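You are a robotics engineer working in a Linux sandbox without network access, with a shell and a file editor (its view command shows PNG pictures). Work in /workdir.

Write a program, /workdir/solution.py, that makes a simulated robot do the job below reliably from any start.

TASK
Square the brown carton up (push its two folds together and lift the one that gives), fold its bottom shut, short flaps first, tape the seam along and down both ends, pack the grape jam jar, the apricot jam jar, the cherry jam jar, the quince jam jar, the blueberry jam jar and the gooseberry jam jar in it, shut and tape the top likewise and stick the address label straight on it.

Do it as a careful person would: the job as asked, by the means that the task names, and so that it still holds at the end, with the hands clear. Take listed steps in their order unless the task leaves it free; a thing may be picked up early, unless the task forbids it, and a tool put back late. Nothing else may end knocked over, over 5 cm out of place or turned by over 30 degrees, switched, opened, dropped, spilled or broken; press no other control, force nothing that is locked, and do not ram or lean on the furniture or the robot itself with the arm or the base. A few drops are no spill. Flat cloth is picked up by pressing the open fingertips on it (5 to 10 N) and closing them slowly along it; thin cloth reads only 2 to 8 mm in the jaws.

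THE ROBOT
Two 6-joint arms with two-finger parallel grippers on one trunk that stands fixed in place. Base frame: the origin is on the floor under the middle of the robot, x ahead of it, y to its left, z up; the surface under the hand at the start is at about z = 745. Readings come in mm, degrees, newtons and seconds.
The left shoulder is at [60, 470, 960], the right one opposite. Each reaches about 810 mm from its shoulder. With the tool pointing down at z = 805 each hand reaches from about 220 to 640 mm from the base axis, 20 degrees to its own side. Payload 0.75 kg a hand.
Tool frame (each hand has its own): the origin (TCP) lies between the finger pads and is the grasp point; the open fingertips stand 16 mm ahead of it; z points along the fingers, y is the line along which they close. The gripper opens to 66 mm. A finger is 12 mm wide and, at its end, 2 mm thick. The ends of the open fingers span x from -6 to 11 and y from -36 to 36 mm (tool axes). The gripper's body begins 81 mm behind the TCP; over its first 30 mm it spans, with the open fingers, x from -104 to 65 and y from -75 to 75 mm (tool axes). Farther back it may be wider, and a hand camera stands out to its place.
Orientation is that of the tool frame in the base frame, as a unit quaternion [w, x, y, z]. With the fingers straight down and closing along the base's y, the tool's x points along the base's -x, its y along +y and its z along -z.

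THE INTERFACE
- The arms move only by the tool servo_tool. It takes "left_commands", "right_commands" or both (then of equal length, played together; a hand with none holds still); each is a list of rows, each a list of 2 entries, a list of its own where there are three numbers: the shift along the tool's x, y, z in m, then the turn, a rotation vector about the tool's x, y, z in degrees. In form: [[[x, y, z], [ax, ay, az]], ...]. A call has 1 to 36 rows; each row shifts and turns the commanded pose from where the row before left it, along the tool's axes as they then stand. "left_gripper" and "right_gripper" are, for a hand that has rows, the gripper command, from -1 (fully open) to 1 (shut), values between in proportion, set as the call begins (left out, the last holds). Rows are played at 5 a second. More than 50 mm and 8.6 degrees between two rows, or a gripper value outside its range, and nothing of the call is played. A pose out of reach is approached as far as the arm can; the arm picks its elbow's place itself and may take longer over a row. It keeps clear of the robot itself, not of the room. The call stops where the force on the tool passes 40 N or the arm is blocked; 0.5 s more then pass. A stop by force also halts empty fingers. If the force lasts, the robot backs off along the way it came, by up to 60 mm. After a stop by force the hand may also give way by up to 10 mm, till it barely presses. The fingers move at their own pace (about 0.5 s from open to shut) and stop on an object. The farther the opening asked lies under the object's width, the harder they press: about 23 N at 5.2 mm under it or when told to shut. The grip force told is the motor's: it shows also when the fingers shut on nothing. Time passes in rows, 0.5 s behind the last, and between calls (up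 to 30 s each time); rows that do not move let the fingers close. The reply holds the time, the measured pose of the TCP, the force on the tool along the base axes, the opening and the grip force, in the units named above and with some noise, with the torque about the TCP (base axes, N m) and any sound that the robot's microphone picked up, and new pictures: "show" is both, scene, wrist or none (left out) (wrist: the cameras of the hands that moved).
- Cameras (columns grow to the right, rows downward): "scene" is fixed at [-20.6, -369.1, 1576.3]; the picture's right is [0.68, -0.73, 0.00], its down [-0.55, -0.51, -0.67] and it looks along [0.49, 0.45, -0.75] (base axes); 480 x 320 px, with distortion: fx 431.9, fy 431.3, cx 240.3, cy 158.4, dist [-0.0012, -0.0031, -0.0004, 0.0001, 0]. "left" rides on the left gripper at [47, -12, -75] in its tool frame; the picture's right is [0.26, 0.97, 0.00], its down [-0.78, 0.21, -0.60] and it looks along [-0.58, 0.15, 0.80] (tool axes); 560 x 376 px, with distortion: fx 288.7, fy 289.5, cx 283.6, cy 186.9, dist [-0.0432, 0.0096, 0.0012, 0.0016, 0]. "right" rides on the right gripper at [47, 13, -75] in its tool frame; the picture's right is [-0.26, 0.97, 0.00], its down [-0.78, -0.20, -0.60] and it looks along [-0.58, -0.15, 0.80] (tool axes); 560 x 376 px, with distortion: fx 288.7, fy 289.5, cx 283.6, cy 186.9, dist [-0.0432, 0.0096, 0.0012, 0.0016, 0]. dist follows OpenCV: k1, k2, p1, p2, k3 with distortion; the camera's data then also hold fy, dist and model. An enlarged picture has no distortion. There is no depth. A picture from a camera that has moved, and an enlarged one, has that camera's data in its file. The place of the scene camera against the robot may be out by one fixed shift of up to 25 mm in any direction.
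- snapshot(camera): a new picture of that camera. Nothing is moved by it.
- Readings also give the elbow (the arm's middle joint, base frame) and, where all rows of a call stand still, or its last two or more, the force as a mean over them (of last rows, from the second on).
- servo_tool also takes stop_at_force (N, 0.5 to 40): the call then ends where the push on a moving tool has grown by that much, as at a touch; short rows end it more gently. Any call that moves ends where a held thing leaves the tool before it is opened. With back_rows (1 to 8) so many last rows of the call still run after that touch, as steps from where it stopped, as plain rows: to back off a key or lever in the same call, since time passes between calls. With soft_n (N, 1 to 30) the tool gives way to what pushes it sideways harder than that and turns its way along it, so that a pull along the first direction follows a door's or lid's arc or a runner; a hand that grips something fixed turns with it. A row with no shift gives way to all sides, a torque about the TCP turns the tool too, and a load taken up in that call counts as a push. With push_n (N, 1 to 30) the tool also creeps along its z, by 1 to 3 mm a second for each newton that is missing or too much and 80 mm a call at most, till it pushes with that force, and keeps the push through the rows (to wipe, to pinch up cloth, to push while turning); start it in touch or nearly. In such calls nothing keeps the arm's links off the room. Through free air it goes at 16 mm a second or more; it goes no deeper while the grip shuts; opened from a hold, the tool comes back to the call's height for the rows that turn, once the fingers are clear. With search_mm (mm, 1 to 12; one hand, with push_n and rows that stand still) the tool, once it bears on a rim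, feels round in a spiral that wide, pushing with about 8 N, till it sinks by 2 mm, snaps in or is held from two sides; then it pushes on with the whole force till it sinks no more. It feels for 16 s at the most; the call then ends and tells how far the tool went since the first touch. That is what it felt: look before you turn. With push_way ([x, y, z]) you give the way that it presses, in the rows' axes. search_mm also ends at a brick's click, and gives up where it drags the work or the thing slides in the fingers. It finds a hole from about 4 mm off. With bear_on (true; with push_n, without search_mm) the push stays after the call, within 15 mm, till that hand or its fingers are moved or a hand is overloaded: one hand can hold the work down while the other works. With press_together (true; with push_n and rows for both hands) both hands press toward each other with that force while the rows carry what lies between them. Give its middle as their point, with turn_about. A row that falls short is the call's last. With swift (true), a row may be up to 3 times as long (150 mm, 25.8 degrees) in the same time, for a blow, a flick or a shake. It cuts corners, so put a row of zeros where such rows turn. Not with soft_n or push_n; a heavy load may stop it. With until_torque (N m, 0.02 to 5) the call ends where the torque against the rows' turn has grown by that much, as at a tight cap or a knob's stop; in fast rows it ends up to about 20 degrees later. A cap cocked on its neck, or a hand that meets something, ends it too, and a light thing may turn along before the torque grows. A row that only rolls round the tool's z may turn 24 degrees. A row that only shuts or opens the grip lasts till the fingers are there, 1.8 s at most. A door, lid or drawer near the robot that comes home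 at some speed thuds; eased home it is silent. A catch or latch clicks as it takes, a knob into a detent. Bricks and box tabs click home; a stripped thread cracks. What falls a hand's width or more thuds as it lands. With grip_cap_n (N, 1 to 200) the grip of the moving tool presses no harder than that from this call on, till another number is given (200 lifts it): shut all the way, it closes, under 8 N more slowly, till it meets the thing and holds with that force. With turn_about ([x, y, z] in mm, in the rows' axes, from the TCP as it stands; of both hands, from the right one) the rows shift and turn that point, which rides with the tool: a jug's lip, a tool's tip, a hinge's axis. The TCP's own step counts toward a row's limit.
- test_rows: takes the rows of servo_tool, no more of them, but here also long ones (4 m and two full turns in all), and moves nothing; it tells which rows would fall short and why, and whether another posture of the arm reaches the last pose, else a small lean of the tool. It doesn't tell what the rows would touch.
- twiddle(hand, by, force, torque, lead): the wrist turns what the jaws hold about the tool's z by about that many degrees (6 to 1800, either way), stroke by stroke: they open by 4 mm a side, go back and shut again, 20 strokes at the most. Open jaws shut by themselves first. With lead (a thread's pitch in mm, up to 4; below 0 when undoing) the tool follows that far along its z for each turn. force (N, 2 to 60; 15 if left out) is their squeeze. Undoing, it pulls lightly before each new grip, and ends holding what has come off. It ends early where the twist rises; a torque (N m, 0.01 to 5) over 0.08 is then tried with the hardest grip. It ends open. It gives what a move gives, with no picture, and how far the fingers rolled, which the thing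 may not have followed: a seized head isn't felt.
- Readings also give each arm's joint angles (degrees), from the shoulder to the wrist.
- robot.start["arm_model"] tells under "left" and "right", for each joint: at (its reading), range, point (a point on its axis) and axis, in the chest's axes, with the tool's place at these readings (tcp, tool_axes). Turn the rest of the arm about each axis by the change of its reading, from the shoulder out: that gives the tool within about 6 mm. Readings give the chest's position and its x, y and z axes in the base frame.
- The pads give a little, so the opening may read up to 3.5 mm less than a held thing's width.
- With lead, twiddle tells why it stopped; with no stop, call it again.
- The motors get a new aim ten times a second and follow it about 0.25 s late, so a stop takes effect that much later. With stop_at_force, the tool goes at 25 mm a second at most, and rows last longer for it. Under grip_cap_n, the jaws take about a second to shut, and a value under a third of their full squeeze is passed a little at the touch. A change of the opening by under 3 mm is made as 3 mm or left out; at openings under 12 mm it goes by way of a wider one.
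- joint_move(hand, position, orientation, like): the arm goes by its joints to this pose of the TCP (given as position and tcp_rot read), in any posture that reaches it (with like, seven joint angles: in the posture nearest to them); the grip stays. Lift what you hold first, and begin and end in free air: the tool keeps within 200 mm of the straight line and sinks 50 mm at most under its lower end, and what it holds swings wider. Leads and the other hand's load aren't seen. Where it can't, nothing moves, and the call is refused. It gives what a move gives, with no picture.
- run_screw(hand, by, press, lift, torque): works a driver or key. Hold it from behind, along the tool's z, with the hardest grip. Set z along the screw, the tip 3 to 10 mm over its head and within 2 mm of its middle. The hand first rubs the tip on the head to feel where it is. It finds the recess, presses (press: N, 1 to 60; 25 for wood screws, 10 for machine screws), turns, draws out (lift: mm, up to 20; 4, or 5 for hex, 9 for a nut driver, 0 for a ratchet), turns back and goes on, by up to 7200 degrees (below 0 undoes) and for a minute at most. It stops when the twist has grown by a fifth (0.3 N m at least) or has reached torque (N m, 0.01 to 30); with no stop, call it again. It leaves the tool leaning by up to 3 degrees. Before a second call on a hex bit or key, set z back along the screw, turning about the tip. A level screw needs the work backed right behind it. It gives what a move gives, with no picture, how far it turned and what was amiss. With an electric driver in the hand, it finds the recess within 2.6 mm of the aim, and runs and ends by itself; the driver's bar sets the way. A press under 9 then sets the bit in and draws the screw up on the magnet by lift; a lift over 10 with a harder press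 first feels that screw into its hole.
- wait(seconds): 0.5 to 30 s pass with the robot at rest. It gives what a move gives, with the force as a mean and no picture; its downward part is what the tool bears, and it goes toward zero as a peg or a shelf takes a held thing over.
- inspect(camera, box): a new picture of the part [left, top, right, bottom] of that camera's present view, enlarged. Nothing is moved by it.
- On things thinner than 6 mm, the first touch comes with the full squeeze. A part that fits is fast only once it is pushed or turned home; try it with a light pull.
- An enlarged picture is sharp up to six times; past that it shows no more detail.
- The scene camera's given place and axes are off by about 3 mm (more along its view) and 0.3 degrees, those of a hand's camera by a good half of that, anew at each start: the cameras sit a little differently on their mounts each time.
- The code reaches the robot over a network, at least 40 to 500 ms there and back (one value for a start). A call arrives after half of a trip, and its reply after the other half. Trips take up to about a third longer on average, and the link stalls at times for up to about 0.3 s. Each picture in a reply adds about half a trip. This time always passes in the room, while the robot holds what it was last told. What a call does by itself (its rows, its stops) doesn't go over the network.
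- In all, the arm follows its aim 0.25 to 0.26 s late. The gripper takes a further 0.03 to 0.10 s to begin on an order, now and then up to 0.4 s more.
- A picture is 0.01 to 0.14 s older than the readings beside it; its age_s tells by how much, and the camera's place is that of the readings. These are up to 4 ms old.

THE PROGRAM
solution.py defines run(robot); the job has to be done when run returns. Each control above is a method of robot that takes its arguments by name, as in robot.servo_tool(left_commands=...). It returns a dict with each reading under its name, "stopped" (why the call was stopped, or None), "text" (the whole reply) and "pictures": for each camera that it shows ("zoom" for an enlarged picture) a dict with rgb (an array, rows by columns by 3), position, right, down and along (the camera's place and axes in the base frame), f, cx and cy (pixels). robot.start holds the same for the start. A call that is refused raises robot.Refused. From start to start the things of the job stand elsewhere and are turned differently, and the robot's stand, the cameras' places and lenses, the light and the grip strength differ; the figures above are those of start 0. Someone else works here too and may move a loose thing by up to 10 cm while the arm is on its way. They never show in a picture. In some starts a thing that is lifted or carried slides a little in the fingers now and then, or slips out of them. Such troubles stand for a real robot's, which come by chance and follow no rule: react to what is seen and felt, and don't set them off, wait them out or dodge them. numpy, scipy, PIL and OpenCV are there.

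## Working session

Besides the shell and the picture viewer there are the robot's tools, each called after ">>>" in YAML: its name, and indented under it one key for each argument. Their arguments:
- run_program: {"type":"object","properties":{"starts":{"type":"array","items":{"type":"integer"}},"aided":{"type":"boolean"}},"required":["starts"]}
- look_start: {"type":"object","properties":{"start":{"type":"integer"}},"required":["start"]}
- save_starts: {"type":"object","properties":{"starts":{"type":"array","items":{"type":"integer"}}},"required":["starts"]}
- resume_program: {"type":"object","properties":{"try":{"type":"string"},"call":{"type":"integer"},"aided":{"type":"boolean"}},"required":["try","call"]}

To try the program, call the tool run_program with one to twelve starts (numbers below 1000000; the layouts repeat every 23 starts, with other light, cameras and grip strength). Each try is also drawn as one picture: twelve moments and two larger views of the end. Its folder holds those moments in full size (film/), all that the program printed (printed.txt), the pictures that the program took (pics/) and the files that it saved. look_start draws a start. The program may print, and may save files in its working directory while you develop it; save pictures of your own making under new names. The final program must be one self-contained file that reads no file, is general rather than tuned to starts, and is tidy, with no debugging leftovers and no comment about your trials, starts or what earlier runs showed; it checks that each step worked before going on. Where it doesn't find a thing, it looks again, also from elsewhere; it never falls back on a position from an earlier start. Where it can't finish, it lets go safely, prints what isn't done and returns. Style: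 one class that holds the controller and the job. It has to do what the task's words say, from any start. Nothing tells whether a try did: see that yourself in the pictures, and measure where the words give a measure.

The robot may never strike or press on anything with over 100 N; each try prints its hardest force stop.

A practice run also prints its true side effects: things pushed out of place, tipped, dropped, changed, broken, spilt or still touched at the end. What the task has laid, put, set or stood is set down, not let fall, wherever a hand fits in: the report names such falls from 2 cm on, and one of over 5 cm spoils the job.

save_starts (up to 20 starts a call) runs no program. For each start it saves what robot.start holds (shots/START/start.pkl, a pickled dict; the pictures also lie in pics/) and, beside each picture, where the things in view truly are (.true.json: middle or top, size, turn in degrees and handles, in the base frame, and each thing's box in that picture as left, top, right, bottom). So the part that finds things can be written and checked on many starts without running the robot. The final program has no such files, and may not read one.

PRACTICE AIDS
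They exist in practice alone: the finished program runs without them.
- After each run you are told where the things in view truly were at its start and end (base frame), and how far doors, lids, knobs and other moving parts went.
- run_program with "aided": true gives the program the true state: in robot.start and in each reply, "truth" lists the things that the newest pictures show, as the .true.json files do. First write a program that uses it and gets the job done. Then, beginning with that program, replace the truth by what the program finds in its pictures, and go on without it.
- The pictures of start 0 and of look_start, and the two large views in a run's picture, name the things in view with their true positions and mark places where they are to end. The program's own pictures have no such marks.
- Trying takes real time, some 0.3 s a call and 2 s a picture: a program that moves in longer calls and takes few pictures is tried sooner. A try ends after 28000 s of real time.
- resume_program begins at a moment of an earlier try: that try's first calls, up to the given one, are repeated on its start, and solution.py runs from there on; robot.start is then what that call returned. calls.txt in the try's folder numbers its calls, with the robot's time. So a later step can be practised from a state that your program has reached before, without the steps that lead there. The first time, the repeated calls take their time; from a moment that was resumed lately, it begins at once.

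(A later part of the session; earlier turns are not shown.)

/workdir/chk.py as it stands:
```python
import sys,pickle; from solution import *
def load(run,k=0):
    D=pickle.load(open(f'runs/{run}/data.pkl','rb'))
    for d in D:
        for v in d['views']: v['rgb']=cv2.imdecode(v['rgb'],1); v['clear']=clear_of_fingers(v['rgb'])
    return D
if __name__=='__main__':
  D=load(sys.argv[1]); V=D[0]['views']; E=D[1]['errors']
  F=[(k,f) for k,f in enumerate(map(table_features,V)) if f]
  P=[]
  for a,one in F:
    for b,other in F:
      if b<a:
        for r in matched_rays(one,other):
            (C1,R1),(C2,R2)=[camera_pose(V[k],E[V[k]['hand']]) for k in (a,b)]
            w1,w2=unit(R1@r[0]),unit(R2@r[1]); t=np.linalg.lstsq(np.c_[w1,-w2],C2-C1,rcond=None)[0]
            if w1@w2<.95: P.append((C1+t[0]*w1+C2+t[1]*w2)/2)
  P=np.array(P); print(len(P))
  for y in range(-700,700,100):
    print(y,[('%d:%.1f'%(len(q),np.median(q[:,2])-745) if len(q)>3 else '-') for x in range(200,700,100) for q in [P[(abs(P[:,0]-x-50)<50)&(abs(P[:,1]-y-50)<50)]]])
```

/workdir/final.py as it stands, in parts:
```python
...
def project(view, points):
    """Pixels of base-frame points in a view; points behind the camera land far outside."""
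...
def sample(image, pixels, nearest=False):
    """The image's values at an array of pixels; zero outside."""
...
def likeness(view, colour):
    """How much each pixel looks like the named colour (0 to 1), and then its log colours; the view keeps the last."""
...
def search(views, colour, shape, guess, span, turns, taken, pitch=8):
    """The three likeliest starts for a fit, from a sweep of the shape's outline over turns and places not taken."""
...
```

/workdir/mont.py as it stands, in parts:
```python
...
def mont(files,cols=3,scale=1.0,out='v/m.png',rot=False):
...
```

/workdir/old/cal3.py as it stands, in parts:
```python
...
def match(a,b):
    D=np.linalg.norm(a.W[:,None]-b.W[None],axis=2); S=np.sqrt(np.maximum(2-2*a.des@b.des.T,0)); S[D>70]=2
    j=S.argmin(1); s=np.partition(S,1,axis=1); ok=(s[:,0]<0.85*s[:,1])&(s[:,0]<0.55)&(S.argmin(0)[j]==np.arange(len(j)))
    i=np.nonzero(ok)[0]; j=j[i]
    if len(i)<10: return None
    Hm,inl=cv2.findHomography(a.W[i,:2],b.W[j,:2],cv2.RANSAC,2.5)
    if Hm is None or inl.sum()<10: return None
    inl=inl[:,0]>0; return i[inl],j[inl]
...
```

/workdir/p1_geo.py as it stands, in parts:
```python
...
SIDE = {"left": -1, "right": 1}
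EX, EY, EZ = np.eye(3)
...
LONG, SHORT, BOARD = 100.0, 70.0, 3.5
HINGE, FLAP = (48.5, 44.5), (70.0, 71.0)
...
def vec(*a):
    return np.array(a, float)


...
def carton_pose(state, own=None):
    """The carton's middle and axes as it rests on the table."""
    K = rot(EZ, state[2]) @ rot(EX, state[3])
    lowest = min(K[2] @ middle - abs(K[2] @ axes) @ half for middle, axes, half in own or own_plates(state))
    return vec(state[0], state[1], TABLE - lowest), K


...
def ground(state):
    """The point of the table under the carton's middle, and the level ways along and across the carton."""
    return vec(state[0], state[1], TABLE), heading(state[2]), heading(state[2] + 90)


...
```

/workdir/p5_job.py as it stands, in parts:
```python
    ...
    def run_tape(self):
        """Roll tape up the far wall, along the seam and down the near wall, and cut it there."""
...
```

```bash
cd /workdir; cat > t43.py <<'E'
from vt import *
ims=[]
for run in sys.argv[1:]:
    D=[d for d in load(run) if d['kind']=='taped']
    for d in D:
        v=d['views'][0]; box=d['box']; M=carton_pose(box)[0]; _,u,w=ground(box); hand=v['hand']
        top=M+(HINGE[0]+BOARD/2)*EZ; end=SIDE[hand]*u
        pts=top+(LONG+BOARD)*end-np.arange(10,31,5)[:,None]*EZ
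        px=project(v,pts[:,None]+vec(-50,-42,42,50,-10,0,10)[:,None]*w)
        y=sample(likeness(v,'card'),px)[...,3]; dd=np.median(y[:,4:],1)-np.median(y[:,:4],1)
        print(run,d['n'],d['stage'][-6:],hand,np.round(dd*100))
        if dd.min()<.15:
            im=v['rgb'][...,::-1].copy(); im=cv2.resize(im,None,fx=2,fy=2,interpolation=cv2.INTER_CUBIC)
            for p in px.reshape(-1,2): cv2.circle(im,tuple(int(c*2) for c in p),1,(255,0,0),-1)
            c=(px.reshape(-1,2).mean(0)*2).astype(int); x0=np.clip(c[0]-200,0,1120-400); y0=np.clip(c[1]-130,0,752-300)
            im=im[y0:y0+300,x0:x0+400][::-1,::-1].copy(); cv2.putText(im,f"{run[-2:]} {d['n']} {hand}",(3,16),0,.55,(255,255,0),2); ims.append(im)
mont(ims[:16],4,1)
E
python3 t43.py 122_start70 122_start71 122_start77 122_start80 122_start89 122_start90
```

```text
122_start70 365 bottom left [86. 87. 85. 84. 84.]
122_start70 368 bottom right [94. 82. 91. 82. 85.]
122_start70 769 ts top left [83. 83. 43.  2. -3.]
122_start70 772 ts top right [93. 90. 93. 90. 91.]
122_start70 876 ts top left [77. 82. 57.  4. -3.]
122_start70 879 ts top right [97. 94. 90. 91. 90.]
122_start70 979 ts top left [73. 79. 51.  1. -5.]
122_start70 982 ts top right [96. 94. 91. 89. 90.]
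122_start71 388 bottom left [85. 90. 81. 84. 83.]
122_start71 391 bottom right [98. 93. 96. 93. 88.]
122_start71 773 ts top left [ 3. -1. -2. -4. -4.]
122_start71 776 ts top right [96. 93. 93. 95. 96.]
122_start71 875 ts top left [52. 54. 51. 61. 49.]
122_start71 878 ts top right [95. 92. 98. 94. 94.]
122_start77 345 bottom left [85. 90. 95. 85. 88.]
122_start77 348 bottom right [83. 75. 40.  1. -1.]
122_start77 446 bottom left [85. 85. 82. 83. 89.]
122_start77 449 bottom right [78. 80. 81. 73. 75.]
122_start77 866 ts top left [63. 85. 64.  7.  5.]
122_start77 869 ts top right [86. 86. 48.  0. -4.]
122_start77 970 ts top left [68. 70. 53.  3.  4.]
122_start77 973 ts top right [88. 82. 87. 81. 82.]
122_start77 1093 ts top left [71. 71. 66. 62. 67.]
122_start77 1096 ts top right [93. 89. 79. 82. 84.]
122_start80 346 bottom left [59. 67. 66. 63. 65.]
122_start80 349 bottom right [92. 91. 86. 86. 88.]
122_start80 749 ts top left [-2. -2. -3. -5.  2.]
122_start80 752 ts top right [-1. -1. -0. -3. -1.]
122_start80 862 ts top left [-4. -2. -1.  2.  1.]
122_start80 865 ts top right [96. 85. 54. -0. -1.]
122_start80 965 ts top left [-7. -1. -5. -4. -3.]
122_start80 968 ts top right [96. 83. 61.  2. -2.]
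122_start89 364 bottom left [83. 86. 89. 88. 79.]
122_start89 367 bottom right [77. 77. 78. 75. 72.]
122_start89 789 ts top left [ 0. -2. -0. -3. -2.]
122_start89 792 ts top right [80. 84. 83. 81. 79.]
122_start89 892 ts top left [-1. -1. -1.  0. -7.]
122_start89 895 ts top right [84. 81. 80. 78. 82.]
122_start89 993 ts top left [70. 69. 69. 68. 63.]
122_start89 996 ts top right [85. 83. 81. 79. 79.]
122_start90 400 bottom left [82. 77. 79. 70. 75.]
122_start90 403 bottom right [86. 90. 92. 94. 87.]
122_start90 777 ts top left [16.  2. -1.  2. -7.]
122_start90 780 ts top right [93. 94. 96. 90. 93.]
122_start90 883 ts top left [10. -2.  6.  1. -1.]
122_start90 886 ts top right [95. 91. 92. 95. 91.]
122_start90 988 ts top left [-1.  6.  1. -2. -2.]
122_start90 991 ts top right [92. 90. 96. 89. 90.]
```

View /workdir/v/m.png

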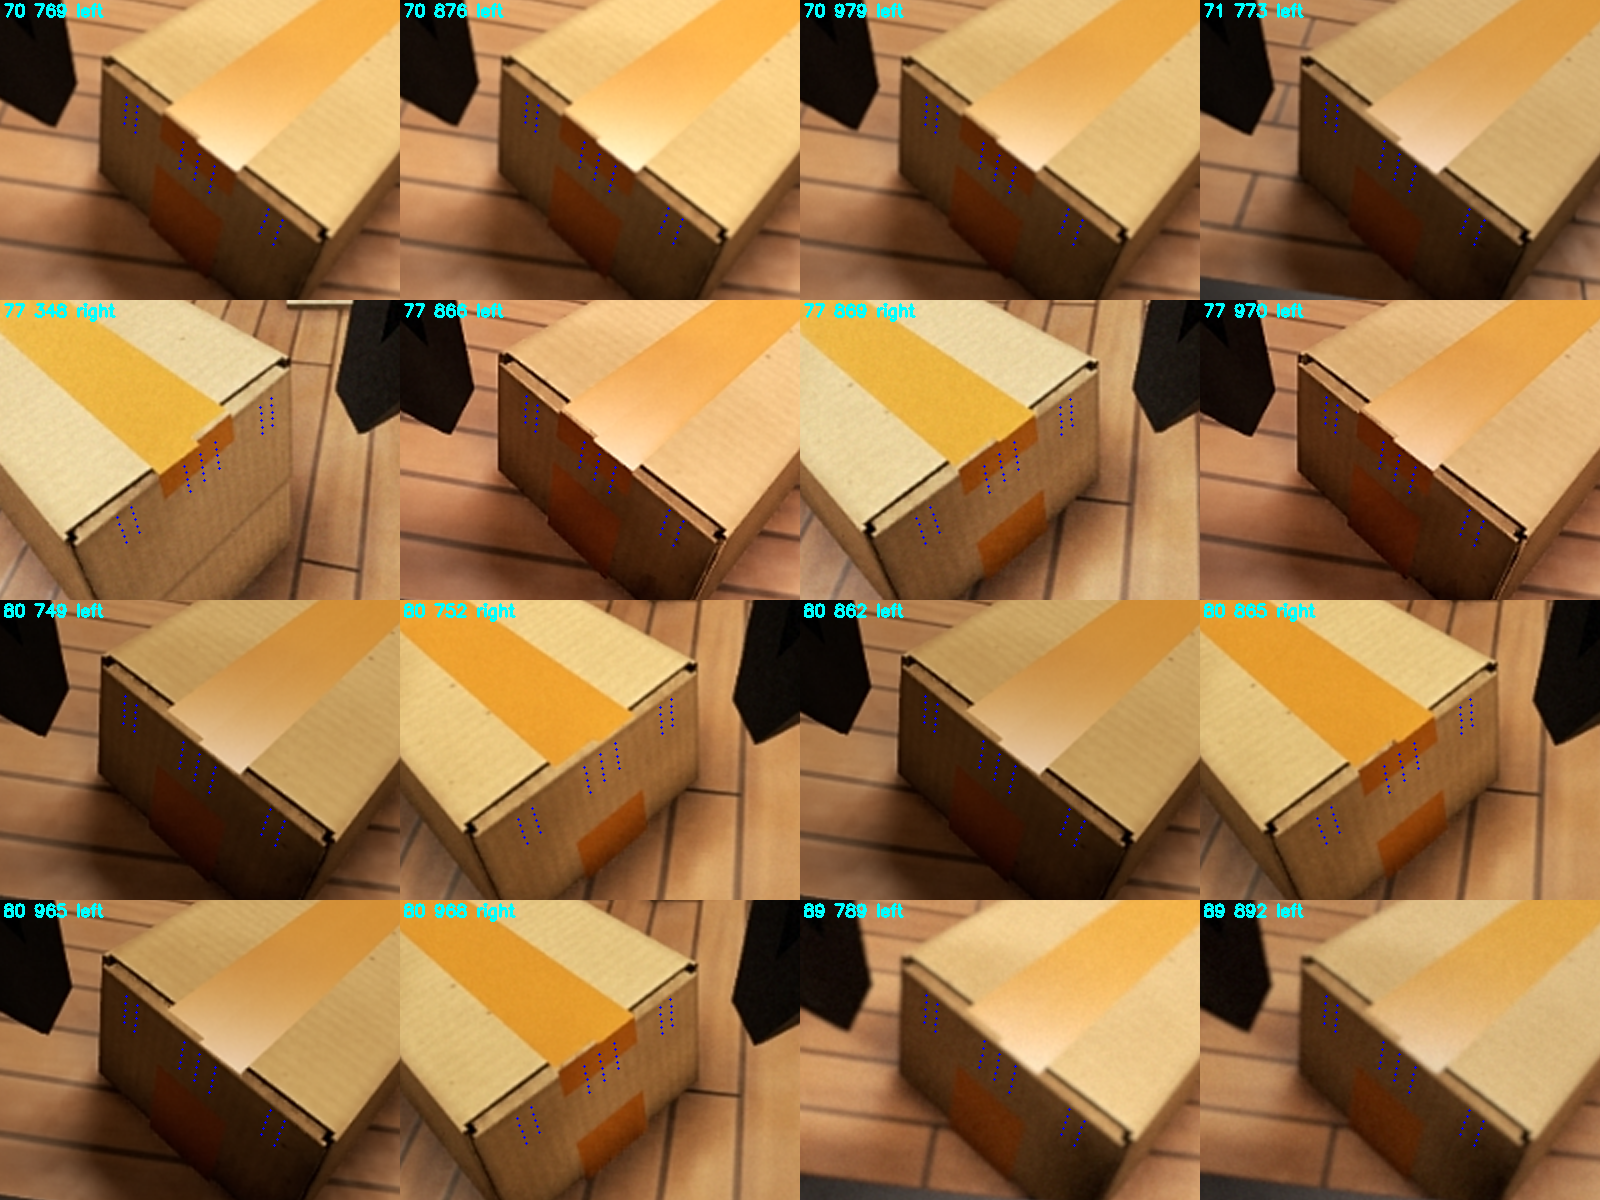

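```bash
cd /workdir; cat lg.sh sm.sh; grep -n "run_tape\|roller\|heard\|  tape \|NO \|seat\|SWERVE" runs/122_start80/log.txt | sed -n 1,130p | cut -c1-150
```

```text
#!/bin/sh
# lg.sh run [from-pattern] [to-pattern]: log without the swings
sed -n "/${2:-^}/,/${3:-^NEVER}/p" /workdir/runs/$1*/log.txt | grep -vE '^\.[0-9]+ s |^MARK| park:' | grep -vE "${X:-^NEVER}" | sed 's/-0 /0 /g; s/-0|/0|/g; s/-0]/0]/g; s/\[0 0 0 0|0 0 0 0\]//g' | cut -c1-${C:-170}
#!/bin/sh
# sm.sh run-prefix: troubles and notable lines of all its starts
for d in /workdir/runs/$1_*; do echo "# $(basename $d)"; grep -E "${P:-^TROUBLE|^EXC|^END|^MOVED|^NO |CONF|SEE|SHOVE|label \[|  state|PLAN.* -}" $d/log.txt | sed 's/-0 /0 /g; s/\[0 0 0 0|0 0 0 0\]//; s/(the readings.*call/call/; s/; the commanded.*call/ call/; s/stopped in row//' | cut -c1-${C:-170} | head -${N:-14}; done
242:SWERVE 0 6
253:  seat [45.8 -7.  36.8] 0.48 true [55.  2. -9.] 35.7
254:SWERVE 0 7
257:  seat [47.7 -5.1 36.1] 0.31 true [ 52.  -0. -11.] 35.5
258:SWERVE 0 7
259:.284 p run_tape:1928 |r [419 -45 1064] e[0.3 1.1 2.3] F[-1 0 -5] w22
260:.   roller [135.  -2. -35.] vs model [-2. -7.  3.] box [-2. -4.  0.]
261:.286 p run_tape:1929 |r [405 -35 1063] e[1.5 0.3 1.3] F[4 4 -2] w22
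262:.   roller [117.  -1. -35.] vs model [-2. -7.  4.] box [-2. -4.  0.]
266:.291 p run_tape:1931 |r [388 -24 1091] e[-5.9 5 0 ] F[4 -1 -3] w23 HEARD rip
267:.   roller [115.  -2.  -5.] vs model [17. -7.  5.] box [10. -3.  0.]
268:.293 p run_tape:1932 |r [385 -23 1118] e[-3 1.3 1 ] F[0 -2 -6] w22
269:.   roller [98. -2. 18.] vs model [ 3. -5.  1.] box [10. -3.  0.]
270:.295 p run_tape:1939 |r [373 -14 1113] e[-0.8 1.3 -0.1] F[2 4 -3] w22
271:.   roller [84.  0. 14.] vs model [ 4. -4.  2.] box [10. -3.  0.]
274:.299 p run_tape:1941 |r [342 6 1111] e[3.3 -3 -0.9] F[0 0 3] w22 HEARD rip
275:.   roller [50. -4. 12.] vs model [ 4. -5.  2.] box [10. -3.  2.]
281:.306 p run_tape:1943 |r [167 126 1086] e[2.2 -1.2 -2.7] F[2 -5 0] w22 HEARD rip, rip, rip
282:.   roller [-100.   -2.   11.] vs model [ 3. -3.  4.] box [10. -3.  2.]
283:.308 p run_tape:1944 |r [131 144 1069] e[-12.3 1.9 -11.6] F[-2 3 -4] w22
284:.   roller [-129.   -8.    0.] vs model [ 4. -4.  4.] box [10. -3.  2.]
285:.310 p run_tape:1945 |r [115 161 1048] e[-0.2 0.6 -3.6] F[-4 21 -1] w22
286:.   roller [-134.    1.   -6.] vs model [ 2. -2.  3.] box [10. -3.  2.]
287:.312 p run_tape:1946 |r [115 160 1032] e[-0.2 -0.1 -0.8] F[-3 16 -2] w22
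288:.   roller [-124.   -1.  -13.] vs model [ 2. -4.  4.] box [10. -3.  2.]
291:.316 p run_tape:1948 |r [125 155 1008] e[4.9 -2 0.7] F[-3 -2 -5] w22 HEARD rip
292:.   roller [-117.   -7.  -41.] vs model [-1. -9.  1.] box [ 4. -3.  2.]
293:.318 p run_tape:1950 |r [162 127 1044] e[-1.6 -0.3 2.6] F[-4 1 -4] w22 HEARD snap
294:.   roller [-121.   -5.  -42.] vs model [-1. -9.  0.] box [ 4. -4.  2.]
295:.320 p run_tape:1954 |r [153 133 1046] e[-1 -0.6 0.6] F[-1 -1 -5] w22
296:.   roller [-131.   -7.  -38.] vs model [-0. -9.  1.] box [ 4. -4.  2.]
297:.322 p run_tape:1955 |r [157 130 1121] e[-0.5 -1.9 0.7] F[1 -13 -10] w22
298:.   roller [-146.   -8.   29.] vs model [-3. -9.  0.] box [ 4. -4.  2.]
299:heard ripripripriprip, rip, ripripripsnap
300:.324 p run_tape:1957 |l [350 68 989] e[0.1 -0.8 -0.2] F[4 -2 0] w66
301:.325 p run_tape:1958 |r [415 -43 1153] e[0.9 -0.2 3.2] F[5 6 1] w22
302:.   roller [133.  -6.  52.] vs model [-1. -9.  1.] box [ 2. -1.  2.]
303:  seat [48.  -6.1 35.8] 0.35 true [ 49.  -0. -12.] 35.2
306:  seat [45.6 -6.7 37.5] 0.46 true [53.  1. -9.] 35.6
320:  tape 1.0 [np.float64(1.0), np.float64(1.0)]
633:SWERVE -1 1
646:  seat [46.5 -5.7 35.9] 0.43 true [54. -1. -8.] 36.1
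647:SWERVE 0 4
650:  seat [46.7 -4.6 36.2] 0.35 true [ 51.  -2. -10.] 35.8
651:SWERVE 0 4
652:.686 p run_tape:1928 |r [430 -46 995] e[0.4 -0.3 0.8] F[3 3 -3] w22
653:.   roller [138.  -4. -41.] vs model [ 2. -6. -2.] box [-1. -3. -0.]
654:.688 p run_tape:1929 |r [416 -35 995] e[1.2 -0.6 0.9] F[3 3 -2] w22
655:.   roller [118.  -4. -40.] vs model [ 0. -8. -1.] box [-1. -3. -0.]
659:.693 p run_tape:1931 |r [398 -23 1021] e[-6.5 4.8 -3.4] F[6 0 -4] w23
660:.   roller [116.  -2. -14.] vs model [20. -5. -1.] box [11. -3. -0.]
661:.695 p run_tape:1932 |r [395 -20 1050] e[-3.6 3.5 0 ] F[1 1 -4] w22 HEARD rip
662:.   roller [98.  3. 13.] vs model [ 6. -1. -4.] box [11. -3. -0.]
663:.697 p run_tape:1939 |r [385 -13 1049] e[0.2 1.4 3 ] F[0 -1 -3] w22
664:.   roller [85.  4. 12.] vs model [ 5. -0. -4.] box [11. -3. -0.]
667:.701 p run_tape:1941 |r [354 8 1047] e[3.2 -2.3 -1.8] F[1 -1 2] w22 HEARD rip
668:.   roller [51. -4. 12.] vs model [ 7. -5. -2.] box [11. -3. -3.]
674:.708 p run_tape:1943 |r [173 134 1017] e[-5.8 2 -9.8] F[-1 8 -1] w22 HEARD rip, rip, rip
675:.   roller [-117.   -8.   -2.] vs model [-0. -5. -5.] box [11. -3. -3.]
676:.710 p run_tape:1944 |r [147 149 1006] e[-9.7 1.4 -11.1] F[0 -7 -5] w22
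677:.   roller [-130.  -10.   -2.] vs model [ 1. -5. -4.] box [11. -3. -3.]
678:.712 p run_tape:1945 |r [130 168 989] e[0.9 1.3 0.4] F[-2 11 -4] w22
679:.   roller [-137.   -1.   -6.] vs model [ 1. -5. -5.] box [11. -3. -3.]
680:.714 p run_tape:1946 |r [129 167 970] e[0.2 0.5 0.6] F[2 -4 -5] w22
681:.   roller [-127.   -4.  -15.] vs model [ 2. -6. -4.] box [11. -3. -3.]
684:.718 p run_tape:1948 |r [149 161 945] e[15.1 -2.3 1.6] F[-5 13 -5] w23
685:.   roller [-117.    0.  -49.] vs model [ -9.  -4. -14.] box [ 5. -3. -3.]
686:.720 p run_tape:1950 |r [191 131 979] e[13.8 -2.1 1.3] F[-2 8 -4] w23 HEARD snap
687:.   roller [-121.    0.  -49.] vs model [-15.  -6. -12.] box [ 5. -3. -3.]
688:.722 p run_tape:1954 |r [166 139 983] e[-1.5 -0.1 0.3] F[1 -4 -5] w23
689:.   roller [-148.   -4.  -46.] vs model [-16.  -4. -12.] box [ 5. -3. -3.]
690:.724 p run_tape:1955 |r [172 137 1057] e[0.9 0.1 -1.5] F[0 8 -3] w23
691:.   roller [-164.   -3.   22.] vs model [-19.  -5. -10.] box [ 5. -3. -3.]
692:heard ripripriprip, rip, ripsnap
693:.726 p run_tape:1957 |l [363 70 922] e[-0.7 -0.7 0.9] F[6 -4 -1] w66
694:.727 p run_tape:1958 |r [428 -43 1089] e[3.3 -0.7 1.7] F[6 5 -2] w23
695:.   roller [115.  -3.  48.] vs model [-18.  -8.  -7.] box [ 5. -3. -3.]
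696:  seat [47.1 -4.8 30.1] 0.31 true [ 41.  -6. -11.] 35.7
699:  seat [46.7 -7.2 29.8] 0.36 true [45. -4. -8.] 35.5
714:  tape 1.0 [np.float64(0.0), np.float64(0.0)]
733:SWERVE -1 1
744:  seat [47.6 -7.  34.9] 0.43 true [54.  0. -9.] 35.3
745:SWERVE 0 1
749:  seat [48.1 -6.2 35.3] 0.41 true [ 51.  -0. -12.] 35.2
750:SWERVE 0 1
751:.790 p run_tape:1928 |r [432 -45 992] e[0.1 -0.2 -0.6] F[-1 -3 -6] w22
752:.   roller [138.  -6. -37.] vs model [ 1. -7.  3.] box [-2. -2. -1.]
753:.792 p run_tape:1929 |r [416 -34 991] e[0.3 -0.3 -1.4] F[1 3 -4] w22
754:.   roller [117.  -4. -39.] vs model [-1. -7.  2.] box [-2. -2. -1.]
758:.797 p run_tape:1931 |r [399 -23 1020] e[-7.9 4.4 -3.2] F[2 -5 -8] w23
759:.   roller [116.  -5. -10.] vs model [19. -6.  3.] box [10. -2. -1.]
760:.799 p run_tape:1932 |r [398 -21 1050] e[-3.1 2.5 1.1] F[3 4 -3] w22
761:.   roller [102.   5.  17.] vs model [ 8.  1. -1.] box [10. -2. -1.]
762:NO RIP
763:.801 p run_tape:1928 |r [422 -38 993] e[-0.8 0.6 0.7] F[1 3 -5] w22
764:.   roller [132.   5. -39.] vs model [ 9.  2. -0.] box [10. -2. -1.]
765:.803 p run_tape:1929 |r [410 -30 994] e[3.1 -2.8 1.3] F[2 2 -5] w22
766:.   roller [117.   5. -38.] vs model [ 7.  2. -0.] box [10. -2. -1.]
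770:.808 p run_tape:1931 |r [388 -15 1022] e[-8.9 5.6 -1.1] F[5 -2 -5] w24 HEARD rip
771:.   roller [117.   2.  -6.] vs model [34. -1.  5.] box [22. -2. -1.]
772:.810 p run_tape:1932 |r [386 -15 1048] e[-5.3 1.4 -0.7] F[-1 -4 -5] w22
773:.   roller [93.  1. 14.] vs model [11.  0. -2.] box [22. -2. -1.]
774:.812 p run_tape:1939 |r [376 -6 1046] e[-1.8 0.5 1.5] F[0 0 -6] w22 HEARD rip
775:.   roller [81.  3. 12.] vs model [13.  0. -2.] box [22. -2. -1.]
777:.815 p run_tape:1941 |r [346 15 1045] e[3.6 -2.1 0.1] F[2 1 4] w22 HEARD rip
778:.   roller [47.  2. 11.] vs model [13. -1. -2.] box [22. -2. -1.]
784:.822 p run_tape:1943 |r [163 138 1007] e[-8.5 -0.8 -15.6] F[0 -3 -4] w22 HEARD rip, rip, rip
785:.   roller [-118.   -9.   -3.] vs model [ 9. -1.  1.] box [22. -2. -1.]
786:.824 p run_tape:1944 |r [138 154 1003] e[-11.1 0.5 -11 ] F[1 -4 -6] w22
787:.   roller [-134.   -8.    0.] vs model [ 9. -2.  1.] box [22. -2. -1.]
788:.826 p run_tape:1945 |r [122 173 985] e[0.5 -0.9 -0.2] F[3 -14 -6] w22
789:.   roller [-139.   -0.   -1.] vs model [ 8. -1.  3.] box [22. -2. -1.]
790:.828 p run_tape:1946 |r [121 172 968] e[-0.6 -1.2 1.9] F[2 -12 -5] w22
791:.   roller [-130.   -1.   -9.] vs model [ 9. -2.  3.] box [22. -2. -1.]
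794:.832 p run_tape:1948 |r [138 167 941] e[11.1 -3.5 1 ] F[0 -12 -6] w22
795:.   roller [-117.   -5.  -39.] vs model [ 4. -8. -1.] box [16. -2. -1.]
796:.834 p run_tape:1950 |r [176 138 975] e[6.5 -1.8 0.5] F[-4 18 -4] w22 HEARD snap
797:.   roller [-121.   -6.  -44.] vs model [  1. -10.  -4.] box [16. -2. -1.]
798:.836 p run_tape:1954 |r [158 145 979] e[-2 -1.4 0.6] F[0 -3 -4] w22
799:.   roller [-142.   -9.  -41.] vs model [ 1. -9. -4.] box [16. -2. -1.]
800:.838 p run_tape:1955 |r [162 143 1053] e[-2 -0.2 -0.7] F[0 2 -4] w22
801:.   roller [-157.   -9.   26.] vs model [  1. -10.  -4.] box [16. -2. -1.]
802:heard ripripriprip, rip, ripsnap
803:.840 p run_tape:1957 |l [363 70 920] e[-1.6 0.2 -0.9] F[-4 3 -2] w66
804:.841 p run_tape:1958 |r [416 -36 1084] e[-1.4 -0.9 0.7] F[2 2 -3] w22
805:.   roller [119.  -9.  47.] vs model [  1. -10.  -5.] box [16. -2. -1.]
806:  seat [47.6 -8.4 34.9] 0.36 true [ 44.   0. -13.] 34.3
809:  seat [46.5 -9.  36.9] 0.40 true [ 48.   2. -10.] 35.6
823:  tape 1.0 [np.float64(0.0), np.float64(0.6)]
842:SWERVE -1 1
```

```bash
cd /workdir; cat > t44.py <<'E'
import re,sys,glob
import numpy as np
def nums(s): return [float(x) for x in re.findall(r'-?\d+\.?\d*',s)]
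rows=[]
for d in sorted(glob.glob('runs/12[0-9]_*'))+sorted(glob.glob('runs/11[6-9]_*')):
    try: L=open(d+'/log.txt').read().splitlines()
    except: continue
    cur=[];last=None;stage=''
    for l in L:
        if l.startswith('== '): stage=l.split()[1]
        if re.match(r'\.\d+ p run_tape.*\|r',l): last=l
        if l.startswith('NO RIP'): cur=[]
        if l.startswith('.   roller') and last:
            a=re.findall(r'\[([^\]]*)\]',l); e=nums(re.search(r' e\[([^\]]*)\]',last).group(1))
            cur.append((nums(a[0]),nums(a[1]),nums(a[2]),e,last.count('rip'),'snap' in last))
        if l.startswith('TROUBLE'): cur=[]
        if l.startswith('  tape '):
            w=nums(l.replace('float64',''))[1:]
            if len(cur)>=13: rows.append((d[5:],stage,w,cur))
            cur=[]
u=np.array([.8,-.6,0])
mode=sys.argv[1]
for d,st,w,c in rows:
    ks=range(5,11) if mode=='near' else range(1,4)
    print(d.replace('start',''),'B' if st=='2' else 'T',w[mode!='near'],' | '.join('%d,%d m%d,%d e%d%s'%(c[k][0][0],c[k][0][2],c[k][1][0],c[k][1][2],np.dot(c[k][3],u),' R'*min(1,c[k][4])+' S'*c[k][5]) for k in ks), 'sh%d'%c[ks[-1]][2][0])
E
python3 t44.py near | sort -k3,3 -k2,2 -s | cut -c1-175
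```

```text
122_71 T 0.0 52,11 m0,5 e3 R | -96,11 m-1,5 e2 R | -126,-3 m-4,3 e-8 | -132,-6 m-3,4 e0 | -125,-20 m-6,2 e0 | -116,-50 m-10,-3 e5 sh-4
122_80 T 0.0 51,12 m7,-2 e3 R | -117,-2 m0,-5 e-5 R | -130,-2 m1,-4 e-8 | -137,-6 m1,-5 e0 | -127,-15 m2,-4 e0 | -117,-49 m-9,-14 e13 sh5
122_80 T 0.0 47,11 m13,-2 e4 R | -118,-3 m9,1 e-6 R | -134,0 m9,1 e-9 | -139,-1 m8,3 e0 | -130,-9 m9,3 e0 | -117,-39 m4,-1 e10 sh16
122_80 T 0.0 51,12 m5,2 e4 R | -98,11 m4,3 e2 R | -131,-2 m-2,0 e-8 | -136,-4 m-1,1 e0 | -126,-17 m0,0 e0 | -117,-49 m-10,-8 e12 sh4
122_89 T 0.0 54,12 m2,2 e3 R | -94,11 m0,3 e3 R | -128,0 m-5,0 e-8 | -132,-10 m-2,-1 e0 | -123,-18 m-2,1 e-2 | -116,-47 m-9,-6 e7 sh-3
122_89 T 0.0 53,12 m1,1 e2 R | -93,11 m2,2 e2 R | -124,-1 m-2,0 e-8 | -130,-6 m-3,0 e0 | -124,-14 m-3,0 e-1 | -116,-49 m-10,-8 e6 sh-4
122_90 T 0.0 56,12 m0,3 e4 R | -94,11 m-2,3 e3 R | -125,-3 m-5,1 e-8 | -128,-5 m-4,2 e1 | -120,-18 m-5,1 e0 | -116,-49 m-13,-7 e6 sh-6
122_90 T 0.0 56,12 m1,4 e3 R | -95,11 m-1,4 e2 R | -127,-4 m-5,1 e-8 | -134,-8 m-7,0 e0 | -122,-17 m-5,1 e0 | -116,-50 m-12,-6 e7 sh-5
122_90 T 0.2 56,12 m1,4 e3 R | -92,11 m-1,4 e2 R | -124,-2 m-4,2 e-8 | -131,-7 m-6,0 e0 | -121,-19 m-4,1 e-1 | -116,-51 m-12,-7 e6 sh-6
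122_70 T 0.6 49,12 m5,5 e3 R | -115,-3 m1,3 e-7 R | -135,-3 m-2,2 e-10 | -140,-4 m-1,1 e-1 | -130,-18 m0,1 e-2 | -117,-45 m-5,-3 e9 sh5
122_70 T 0.6 50,12 m8,2 e3 R | -115,1 m2,1 e-5 R | -132,-1 m0,0 e-9 | -139,-6 m0,0 e0 | -130,-19 m0,-1 e0 | -117,-48 m-6,-6 e10 sh6
122_70 T 0.6 49,12 m7,0 e4 R | -115,0 m3,-2 e-6 R | -131,1 m5,0 e-9 | -137,-2 m3,-1 e-1 | -126,-14 m5,0 e-1 | -116,-45 m-2,-8 e9 sh7
122_77 T 0.6 52,12 m4,0 e4 R | -98,10 m2,-1 e3 R | -126,0 m1,-1 e-7 | -134,-4 m0,-1 e0 | -126,-15 m0,-1 e-2 | -115,-50 m-9,-11 e10 sh1
122_77 T 0.6 53,12 m6,0 e3 R | -98,11 m2,0 e2 R | -127,-2 m2,-1 e-8 | -136,-7 m-1,-3 e1 | -127,-21 m-2,-3 e0 | -116,-49 m-9,-10 e10 sh3
120_52 B 1.0 55,12 m2,3 e4 R | -92,12 m2,5 e4 R | -121,2 m2,5 e-8 | -126,1 m1,6 e1 | -120,-11 m1,6 e-1 | -117,-39 m-1,4 e1 R sh0
120_56 B 1.0 52,12 m3,2 e3 R | -101,11 m0,3 e1 R | -128,3 m2,4 e-9 | -133,-2 m0,4 e1 | -124,-12 m1,5 e-1 | -116,-37 m0,3 e2 R sh1
120_57 B 1.0 56,12 m6,-3 e4 R | -95,10 m5,-1 e1 R | -121,2 m6,0 e-10 | -125,3 m5,1 e1 | -117,-10 m5,3 e-1 | -115,-41 m5,0 e1 R sh5
120_57 B 1.0 56,12 m6,1 e3 R | -96,11 m5,3 e1 R | -124,4 m3,4 e-9 | -128,2 m5,4 e0 | -121,-12 m4,4 e-1 | -117,-40 m1,1 e2 R sh3
120_58 B 1.0 57,12 m6,0 e3 R | -92,11 m3,0 e3 R | -123,-2 m2,-1 e-9 | -127,-4 m2,-1 e0 | -120,-17 m1,-1 e0 | -116,-47 m-6,-7 e3 sh-2
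120_60 B 1.0 52,12 m5,1 e4 R | -96,11 m6,4 e2 R | -125,3 m6,4 e-10 | -130,2 m4,4 e2 | -121,-11 m4,3 e0 | -116,-36 m3,3 e2 R sh4
120_62 B 1.0 53,12 m-1,2 e3 R | -96,11 m-2,3 e1 R | -124,-1 m-1,3 e-9 | -129,-2 m-2,3 e0 | -121,-16 m-2,3 e-1 | -115,-38 m-2,3 e1 R sh-2
122_70 B 1.0 50,12 m7,4 e3 R | -102,10 m4,4 e1 R | -131,-1 m4,4 e-10 | -133,-1 m4,5 e1 | -125,-14 m4,4 e0 | -116,-38 m3,3 e4 R sh6
122_71 B 1.0 54,12 m3,3 e3 R | -96,11 m1,4 e1 R | -125,-1 m1,3 e-10 | -128,-3 m1,4 e0 | -120,-15 m1,4 e0 | -117,-41 m-2,2 e1 R sh0
122_77 B 1.0 57,12 m5,1 e6 R | -90,12 m4,2 e5 R | -121,1 m3,2 e-5 | -128,-4 m1,1 e2 | -118,-14 m1,2 e1 | -118,-43 m-3,-2 e2 R sh1
122_77 B 1.0 55,12 m9,0 e2 | -92,12 m7,3 e3 R S | -126,1 m5,2 e-10 | -129,-3 m4,2 e0 | -122,-15 m3,2 e0 | -116,-40 m2,1 e1 R sh3
122_80 B 1.0 50,12 m4,2 e4 R | -100,11 m3,4 e2 R | -129,0 m4,4 e-10 | -134,-6 m2,3 e0 | -124,-13 m2,4 e0 | -117,-41 m-1,1 e5 R sh4
122_82 B 1.0 61,12 m-1,3 e5 R | -90,11 m-4,2 e3 R | -120,-2 m-3,3 e-9 | -128,-8 m-5,1 e-1 | -119,-16 m-6,2 e0 | -117,-42 m-6,2 e1 R sh-4
122_84 B 1.0 57,12 m5,3 e5 R | -96,11 m2,3 e2 R | -125,-3 m2,3 e-10 | -131,-5 m1,2 e-1 | -121,-18 m1,2 e-1 | -116,-47 m-3,-2 e2 R sh-1
122_86 B 1.0 56,12 m-1,1 e3 R | -93,11 m-2,3 e2 R | -119,3 m-1,3 e-7 | -126,-1 m-4,4 e1 | -120,-13 m-3,3 e-1 | -116,-37 m-3,4 e1 R sh-2
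122_87 B 1.0 55,12 m2,4 e2 R | -91,11 m0,3 e4 R | -122,-5 m-2,2 e-7 | -125,-4 m1,4 e1 | -119,-14 m-1,2 e0 | -115,-46 m-5,-1 e2 R sh-4
122_89 B 1.0 55,12 m4,0 e3 R | -93,12 m3,2 e2 R | -125,1 m1,1 e-9 | -131,-1 m1,2 e0 | -122,-14 m1,2 e-1 | -116,-40 m0,1 e1 R sh1
122_90 B 1.0 55,12 m1,3 e4 R | -95,12 m1,5 e2 R | -125,-2 m-2,3 e-8 | -131,-6 m-3,1 e0 | -121,-14 m-2,4 e0 | -117,-41 m-3,2 e1 R sh-2
122_91 B 1.0 53,12 m9,1 e2 R | -98,11 m6,3 e1 R | -123,4 m8,5 e-9 | -130,0 m6,4 e1 | -122,-11 m5,4 e0 | -116,-39 m3,3 e2 R sh5
119_19 B 1.0 57,12 m7,1 e4 R | -91,12 m8,3 e2 R | -122,-1 m5,1 e-8 | -126,-3 m5,2 e2 | -117,-13 m6,3 e0 | -116,-38 m5,2 e2 R sh6
119_4 B 1.0 55,12 m7,3 e4 R | -96,11 m4,3 e1 R | -128,-3 m0,0 e-10 | -133,-7 m1,0 e0 | -122,-20 m1,1 e0 | -116,-47 m-6,-6 e7 R sh0
119_7 B 1.0 55,12 m9,3 e2 R | -97,11 m6,5 e1 R | -123,1 m6,6 e-8 | -129,1 m5,6 e0 | -119,-11 m5,7 e0 | -117,-35 m4,7 e1 R sh6
120_52 T 1.0 57,11 m2,3 e4 R | -92,11 m1,4 e3 R | -119,0 m2,4 e-7 | -126,2 m-1,4 e1 | -116,-13 m0,6 e0 | -116,-39 m-1,3 e2 R sh0
120_56 T 1.0 55,12 m4,2 e3 R | -95,12 m3,5 e1 R | -126,0 m0,3 e-9 | -132,-3 m0,3 e0 | -122,-14 m0,4 e-1 | -116,-40 m-2,2 e1 R sh-1
120_58 T 1.0 54,12 m6,2 e4 R | -94,11 m5,2 e3 R | -123,2 m4,2 e-8 | -127,0 m4,3 e1 | -119,-13 m3,4 e0 | -116,-39 m1,1 e1 R sh2
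120_60 T 1.0 56,12 m7,1 e3 R | -96,10 m4,2 e1 R | -121,3 m6,4 e-9 | -129,-3 m4,4 e0 | -119,-13 m3,3 e0 | -116,-40 m1,1 e2 R sh2
120_62 T 1.0 54,11 m0,0 e3 R | -92,11 m0,2 e3 R | -122,1 m-2,2 e-8 | -128,-2 m-3,1 e0 | -118,-12 m-2,2 e-1 | -117,-41 m-4,0 e1 R sh-2
122_71 T 1.0 55,12 m3,3 e3 R | -93,11 m1,4 e2 R | -126,-4 m-2,2 e-8 | -131,-6 m-3,1 e1 | -124,-21 m-3,-1 e-1 | -117,-48 m-9,-4 e5 R sh-3
122_77 T 1.0 51,12 m3,1 e4 R | -98,12 m2,1 e3 R | -126,-2 m1,-1 e-7 | -133,0 m1,1 e0 | -123,-15 m2,2 e0 | -116,-39 m-2,-2 e4 R sh2
122_82 T 1.0 53,12 m-5,3 e4 R | -93,11 m-5,2 e3 R | -124,-3 m-7,2 e-7 | -131,-6 m-8,1 e0 | -122,-19 m-9,0 e0 | -114,-44 m-9,-1 e3 R sh-9
122_84 T 1.0 54,12 m10,1 e2 R | -93,12 m11,4 e1 R | -121,4 m8,3 e-7 | -128,0 m7,4 e0 | -119,-12 m7,4 e0 | -117,-38 m4,1 e2 R sh6
122_86 T 1.0 58,11 m-1,1 e4 R | -93,11 m-2,3 e2 R | -120,2 m-2,2 e-7 | -125,2 m-4,3 e2 | -116,-12 m-3,3 e0 | -116,-38 m-5,2 e2 R sh-3
122_89 T 1.0 59,12 m2,2 e4 R | -92,10 m-2,1 e3 R | -125,-2 m-4,0 e-10 | -130,-6 m-5,0 e0 | -121,-15 m-4,1 e-1 | -115,-47 m-10,-6 e4 R sh-7
122_91 T 1.0 55,12 m6,1 e4 R | -93,11 m5,2 e3 R | -120,5 m5,2 e-6 | -125,0 m5,3 e2 | -117,-10 m5,4 e0 | -115,-40 m3,1 e1 R sh2
118_0 T 1.0 105,15 m29,9 e26 | -92,10 m11,8 e0 S | -122,5 m4,4 e-7 | -129,2 m4,6 e0 | -120,-9 m3,5 e0 | -117,-39 m1,3 e0 sh2
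119_19 T 1.0 57,11 m5,2 e4 R | -94,10 m2,1 e2 R | -121,-2 m2,2 e-7 | -127,-6 m2,1 e1 | -118,-18 m2,1 e0 | -115,-45 m-3,-3 e2 R sh-2
119_4 T 1.0 54,11 m4,3 e4 R | -94,11 m4,3 e2 R | -124,-2 m2,2 e-9 | -130,-3 m1,1 e1 | -121,-20 m0,1 e0 | -116,-47 m-6,-6 e6 R sh-1
119_7 T 1.0 55,11 m0,5 e3 R | -94,11 m-1,5 e2 R | -124,-3 m-2,3 e-9 | -131,-6 m-3,3 e0 | -118,-16 m-2,5 e0 | -116,-43 m-8,-2 e3 R sh-6
117_9 B 28.0 55,12 m4,2 e4 R | -94,11 m5,2 e1 R | -122,0 m3,2 e-8 | -129,-11 m1,-5 e2 | -120,-21 m3,-4 e0 | -116,-54 m-3,-9 e3 sh0
117_9 B 29.0 56,12 m5,0 e5 R | -93,11 m5,2 e2 R | -121,0 m5,1 e-9 | -124,-1 m6,3 e1 | -117,-11 m5,2 e0 | -115,-40 m5,3 e2 R sh6
117_9 B 29.0 58,12 m5,1 e3 R | -91,12 m5,2 e1 R | -120,0 m3,1 e-8 | -128,-3 m2,1 e0 | -117,-14 m3,1 e0 | -117,-46 m-3,-5 e2 R sh1
117_26 B 34.0 53,11 m4,2 e3 R | -94,11 m4,4 e2 R | -124,2 m4,4 e-9 | -129,-2 m3,4 e0 | -120,-14 m3,5 e-1 | -117,-38 m2,4 e1 R sh3
117_26 B 34.0 56,12 m6,3 e2 R | -93,12 m4,4 e1 R | -121,0 m4,4 e-9 | -126,-3 m4,4 e0 | -116,-12 m4,5 e0 | -115,-40 m3,4 e1 R sh3
```

```bash
cd /workdir; python3 t44.py far | grep -v '^11[678]' | sort -k3,3 -k2,2 -s | cut -c1-175; X='NEVER' C=150; grep -n "bear\|run_tape" runs/122_start80/log.txt | sed -n 28,52p | cut -c1-120
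```

```text
122_80 T 0.0 118,-40 m0,-1 e1 | 116,-14 m20,-1 e-8 | 98,13 m6,-4 e-4 R sh11
120_57 B 0.6 115,-41 m-3,-4 e0 | 115,-14 m9,-2 e-6 R | 107,13 m7,-3 e-3 sh5
122_77 B 0.6 119,-40 m-2,1 e2 | 117,-12 m12,2 e-5 R | 105,14 m7,0 e-3 sh5
122_77 T 0.6 118,-38 m-1,0 e0 | 116,-11 m13,2 e-5 R | 102,14 m5,-2 e-3 sh7
122_80 T 0.6 117,-38 m7,0 e4 | 117,-6 m34,5 e-10 R | 93,14 m11,-2 e-5 sh22
122_80 T 0.6 118,-36 m-1,3 e0 | 113,-8 m14,5 e-6 R | 96,16 m3,1 e-4 sh10
120_52 B 1.0 120,-36 m-2,3 e0 | 116,-9 m3,2 e-2 R | 102,19 m1,3 e-4 sh2
120_56 B 1.0 118,-37 m-2,3 e1 | 114,-8 m10,4 e-5 R | 97,15 m1,2 e-5 sh7
120_57 B 1.0 117,-38 m0,1 e0 | 115,-11 m11,1 e-5 R | 103,17 m5,0 e-2 sh7
120_58 B 1.0 115,-40 m-2,-1 e0 | 116,-12 m7,0 e-3 R | 101,12 m2,-1 e-5 sh4
120_60 B 1.0 116,-38 m2,2 e0 | 115,-10 m12,3 e-4 R | 101,16 m7,1 e-3 sh10
120_62 B 1.0 116,-36 m-6,1 e0 | 116,-9 m3,3 e-3 R | 102,17 m-1,1 e-4 sh1
122_70 B 1.0 118,-35 m3,5 e0 | 114,-6 m13,6 e-4 R | 101,18 m8,3 e-3 sh12
122_71 B 1.0 116,-37 m-2,2 e-1 | 116,-9 m8,4 e-4 R | 103,17 m3,2 e-4 sh4
122_77 B 1.0 117,-41 m-3,0 e0 | 117,-13 m15,1 e-6 R | 106,14 m10,-1 e-4 sh8
122_80 B 1.0 117,-35 m-2,4 e1 | 115,-5 m17,5 e-7 R | 98,18 m3,1 e-3 sh10
122_82 B 1.0 118,-37 m-7,3 e0 | 116,-10 m0,3 e-4 R | 107,17 m-1,2 e-4 sh-4
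122_84 B 1.0 115,-40 m2,3 e0 | 113,-10 m5,4 e-4 R | 105,18 m6,3 e-4 sh4
122_86 B 1.0 119,-37 m-4,1 e0 | 114,-11 m-1,1 e-3 R | 105,18 m-2,1 e-2 sh-2
122_87 B 1.0 117,-37 m1,4 e1 | 116,-8 m5,5 e-4 R | 107,20 m5,5 e-3 sh2
122_89 B 1.0 114,-38 m-5,1 e-1 | 114,-11 m9,2 e-7 R | 103,17 m2,-1 e-3 sh4
122_90 B 1.0 117,-36 m-4,3 e0 | 114,-8 m4,4 e-4 R | 101,19 m2,3 e-5 sh3
122_91 B 1.0 117,-39 m1,1 e0 | 115,-11 m14,1 e-5 R | 101,14 m7,0 e-3 sh10
119_19 B 1.0 118,-38 m3,1 e0 | 115,-11 m9,2 e-4 R | 107,16 m9,1 e-3 sh6
119_4 B 1.0 115,-37 m-1,2 e0 | 114,-10 m6,2 e-2 R | 103,15 m5,2 e-3 sh6
119_7 B 1.0 121,-36 m2,3 e0 | 115,-8 m11,4 e-5 R | 102,20 m9,3 e-5 sh9
120_52 T 1.0 116,-35 m-4,3 e0 | 116,-7 m3,3 e-3 R | 108,20 m2,3 e-2 sh0
120_56 T 1.0 117,-37 m-3,3 e0 | 115,-7 m10,4 e-5 R | 102,16 m3,1 e-3 sh5
120_58 T 1.0 118,-37 m0,2 e0 | 116,-9 m10,2 e-4 R | 104,18 m5,0 e-3 sh6
120_60 T 1.0 117,-37 m2,1 e0 | 115,-9 m9,1 e-4 R | 101,14 m5,0 e-6 sh6
120_62 T 1.0 118,-38 m-4,0 e0 | 116,-13 m3,1 e-4 R | 104,14 m0,0 e-4 sh-1
122_70 T 1.0 116,-33 m2,5 e0 | 113,2 m15,7 e-7 R | 98,21 m7,5 e-6 sh11
122_70 T 1.0 117,-36 m4,2 e0 | 117,-7 m19,5 e-5 R | 101,19 m8,2 e-3 R sh12
122_70 T 1.0 117,-38 m2,0 e0 | 114,-9 m16,2 e-5 R | 96,16 m5,-1 e-4 R sh13
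122_71 T 1.0 117,-34 m-2,5 e0 | 115,-8 m5,5 e-3 R | 102,18 m1,5 e-4 sh2
122_71 T 1.0 117,-35 m-3,2 e0 | 115,-8 m5,3 e-3 R | 104,18 m3,3 e-3 sh3
122_77 T 1.0 119,-38 m0,0 e0 | 117,-12 m14,1 e-4 R | 101,14 m4,-1 e-1 sh9
122_77 T 1.0 119,-35 m-2,2 e0 | 116,-10 m18,4 e-9 R | 101,13 m4,-1 e-3 sh8
122_82 T 1.0 119,-35 m-7,4 e0 | 117,-7 m1,5 e-4 R | 103,20 m-4,4 e-4 sh-3
122_84 T 1.0 116,-40 m3,1 e0 | 116,-12 m15,2 e-6 R | 105,16 m9,0 e-4 sh9
122_86 T 1.0 121,-39 m-5,1 e1 | 116,-10 m1,1 e-4 R | 109,14 m0,1 e-1 sh-3
122_89 T 1.0 114,-36 m-5,1 e0 | 117,-8 m9,2 e-5 R | 102,17 m0,1 e-3 sh3
122_89 T 1.0 116,-36 m-3,1 e0 | 116,-8 m7,2 e-4 R | 102,18 m2,0 e-5 sh2
122_89 T 1.0 117,-37 m-3,2 e0 | 118,-7 m5,3 e-4 R | 104,18 m0,1 e-5 sh-2
122_90 T 1.0 117,-38 m-3,3 e-1 | 115,-7 m5,4 e-5 R | 104,19 m1,3 e-5 sh0
122_90 T 1.0 117,-36 m-4,4 e0 | 116,-6 m4,4 e-4 R | 105,19 m1,3 e-4 sh0
122_90 T 1.0 119,-35 m-2,4 e0 | 116,-6 m5,5 e-3 R | 105,19 m2,3 e-3 sh1
122_91 T 1.0 117,-38 m1,0 e0 | 116,-11 m11,1 e-4 R | 104,16 m6,0 e-3 sh7
119_19 T 1.0 116,-37 m0,2 e0 | 115,-10 m5,2 e-3 R | 107,18 m5,3 e-3 sh4
119_4 T 1.0 117,-37 m-1,3 e0 | 115,-8 m7,2 e-3 R | 101,17 m3,2 e-4 sh5
119_7 T 1.0 116,-37 m-1,5 e0 | 116,-8 m4,5 e-5 R | 103,20 m0,5 e-4 sh0
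658:.692 p bear:1046 |r [402 -27 994] e[-3.1 1.2 -0.2] F[2 -3 -6] w23
659:.693 p run_tape:1931 |r [398 -23 1021] e[-6.5 4.8 -3.4] F[6 0 -4] w23
661:.695 p run_tape:1932 |r [395 -20 1050] e[-3.6 3.5 0 ] F[1 1 -4] w22 HEARD rip
663:.697 p run_tape:1939 |r [385 -13 1049] e[0.2 1.4 3 ] F[0 -1 -3] w22
665:.699 p bear:1041 |r [385 -12 1049] e[-0.3 1.8 2.7] F[0 0 2] w22
666:.700 p bear:1046 |r [385 -13 1048] e[-0.6 1.3 -0.5] F[-1 -1 2] w22
667:.701 p run_tape:1941 |r [354 8 1047] e[3.2 -2.3 -1.8] F[1 -1 2] w22 HEARD rip
674:.708 p run_tape:1943 |r [173 134 1017] e[-5.8 2 -9.8] F[-1 8 -1] w22 HEARD rip, rip, rip
676:.710 p run_tape:1944 |r [147 149 1006] e[-9.7 1.4 -11.1] F[0 -7 -5] w22
678:.712 p run_tape:1945 |r [130 168 989] e[0.9 1.3 0.4] F[-2 11 -4] w22
680:.714 p run_tape:1946 |r [129 167 970] e[0.2 0.5 0.6] F[2 -4 -5] w22
682:.716 p bear:1041 |r [145 165 970] e[15.9 -1.7 0.4] F[-4 14 -5] w22
683:.717 p bear:1046 |r [148 162 969] e[14.6 -1.6 -1.4] F[-4 18 -5] w23
684:.718 p run_tape:1948 |r [149 161 945] e[15.1 -2.3 1.6] F[-5 13 -5] w23
686:.720 p run_tape:1950 |r [191 131 979] e[13.8 -2.1 1.3] F[-2 8 -4] w23 HEARD snap
688:.722 p run_tape:1954 |r [166 139 983] e[-1.5 -0.1 0.3] F[1 -4 -5] w23
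690:.724 p run_tape:1955 |r [172 137 1057] e[0.9 0.1 -1.5] F[0 8 -3] w23
693:.726 p run_tape:1957 |l [363 70 922] e[-0.7 -0.7 0.9] F[6 -4 -1] w66
694:.727 p run_tape:1958 |r [428 -43 1089] e[3.3 -0.7 1.7] F[6 5 -2] w23
751:.790 p run_tape:1928 |r [432 -45 992] e[0.1 -0.2 -0.6] F[-1 -3 -6] w22
753:.792 p run_tape:1929 |r [416 -34 991] e[0.3 -0.3 -1.4] F[1 3 -4] w22
755:.794 p bear:1041 |r [412 -32 991] e[-4.5 2.5 -2.3] F[4 -4 -3] w22
756:.795 p bear:1046 |r [407 -28 992] e[-3.6 2.6 -0.8] F[6 0 -4] w22
757:.796 p bear:1046 |r [403 -25 992] e[-3.5 2.5 -0.4] F[4 -1 -6] w23
758:.797 p run_tape:1931 |r [399 -23 1020] e[-7.9 4.4 -3.2] F[2 -5 -8] w23
```

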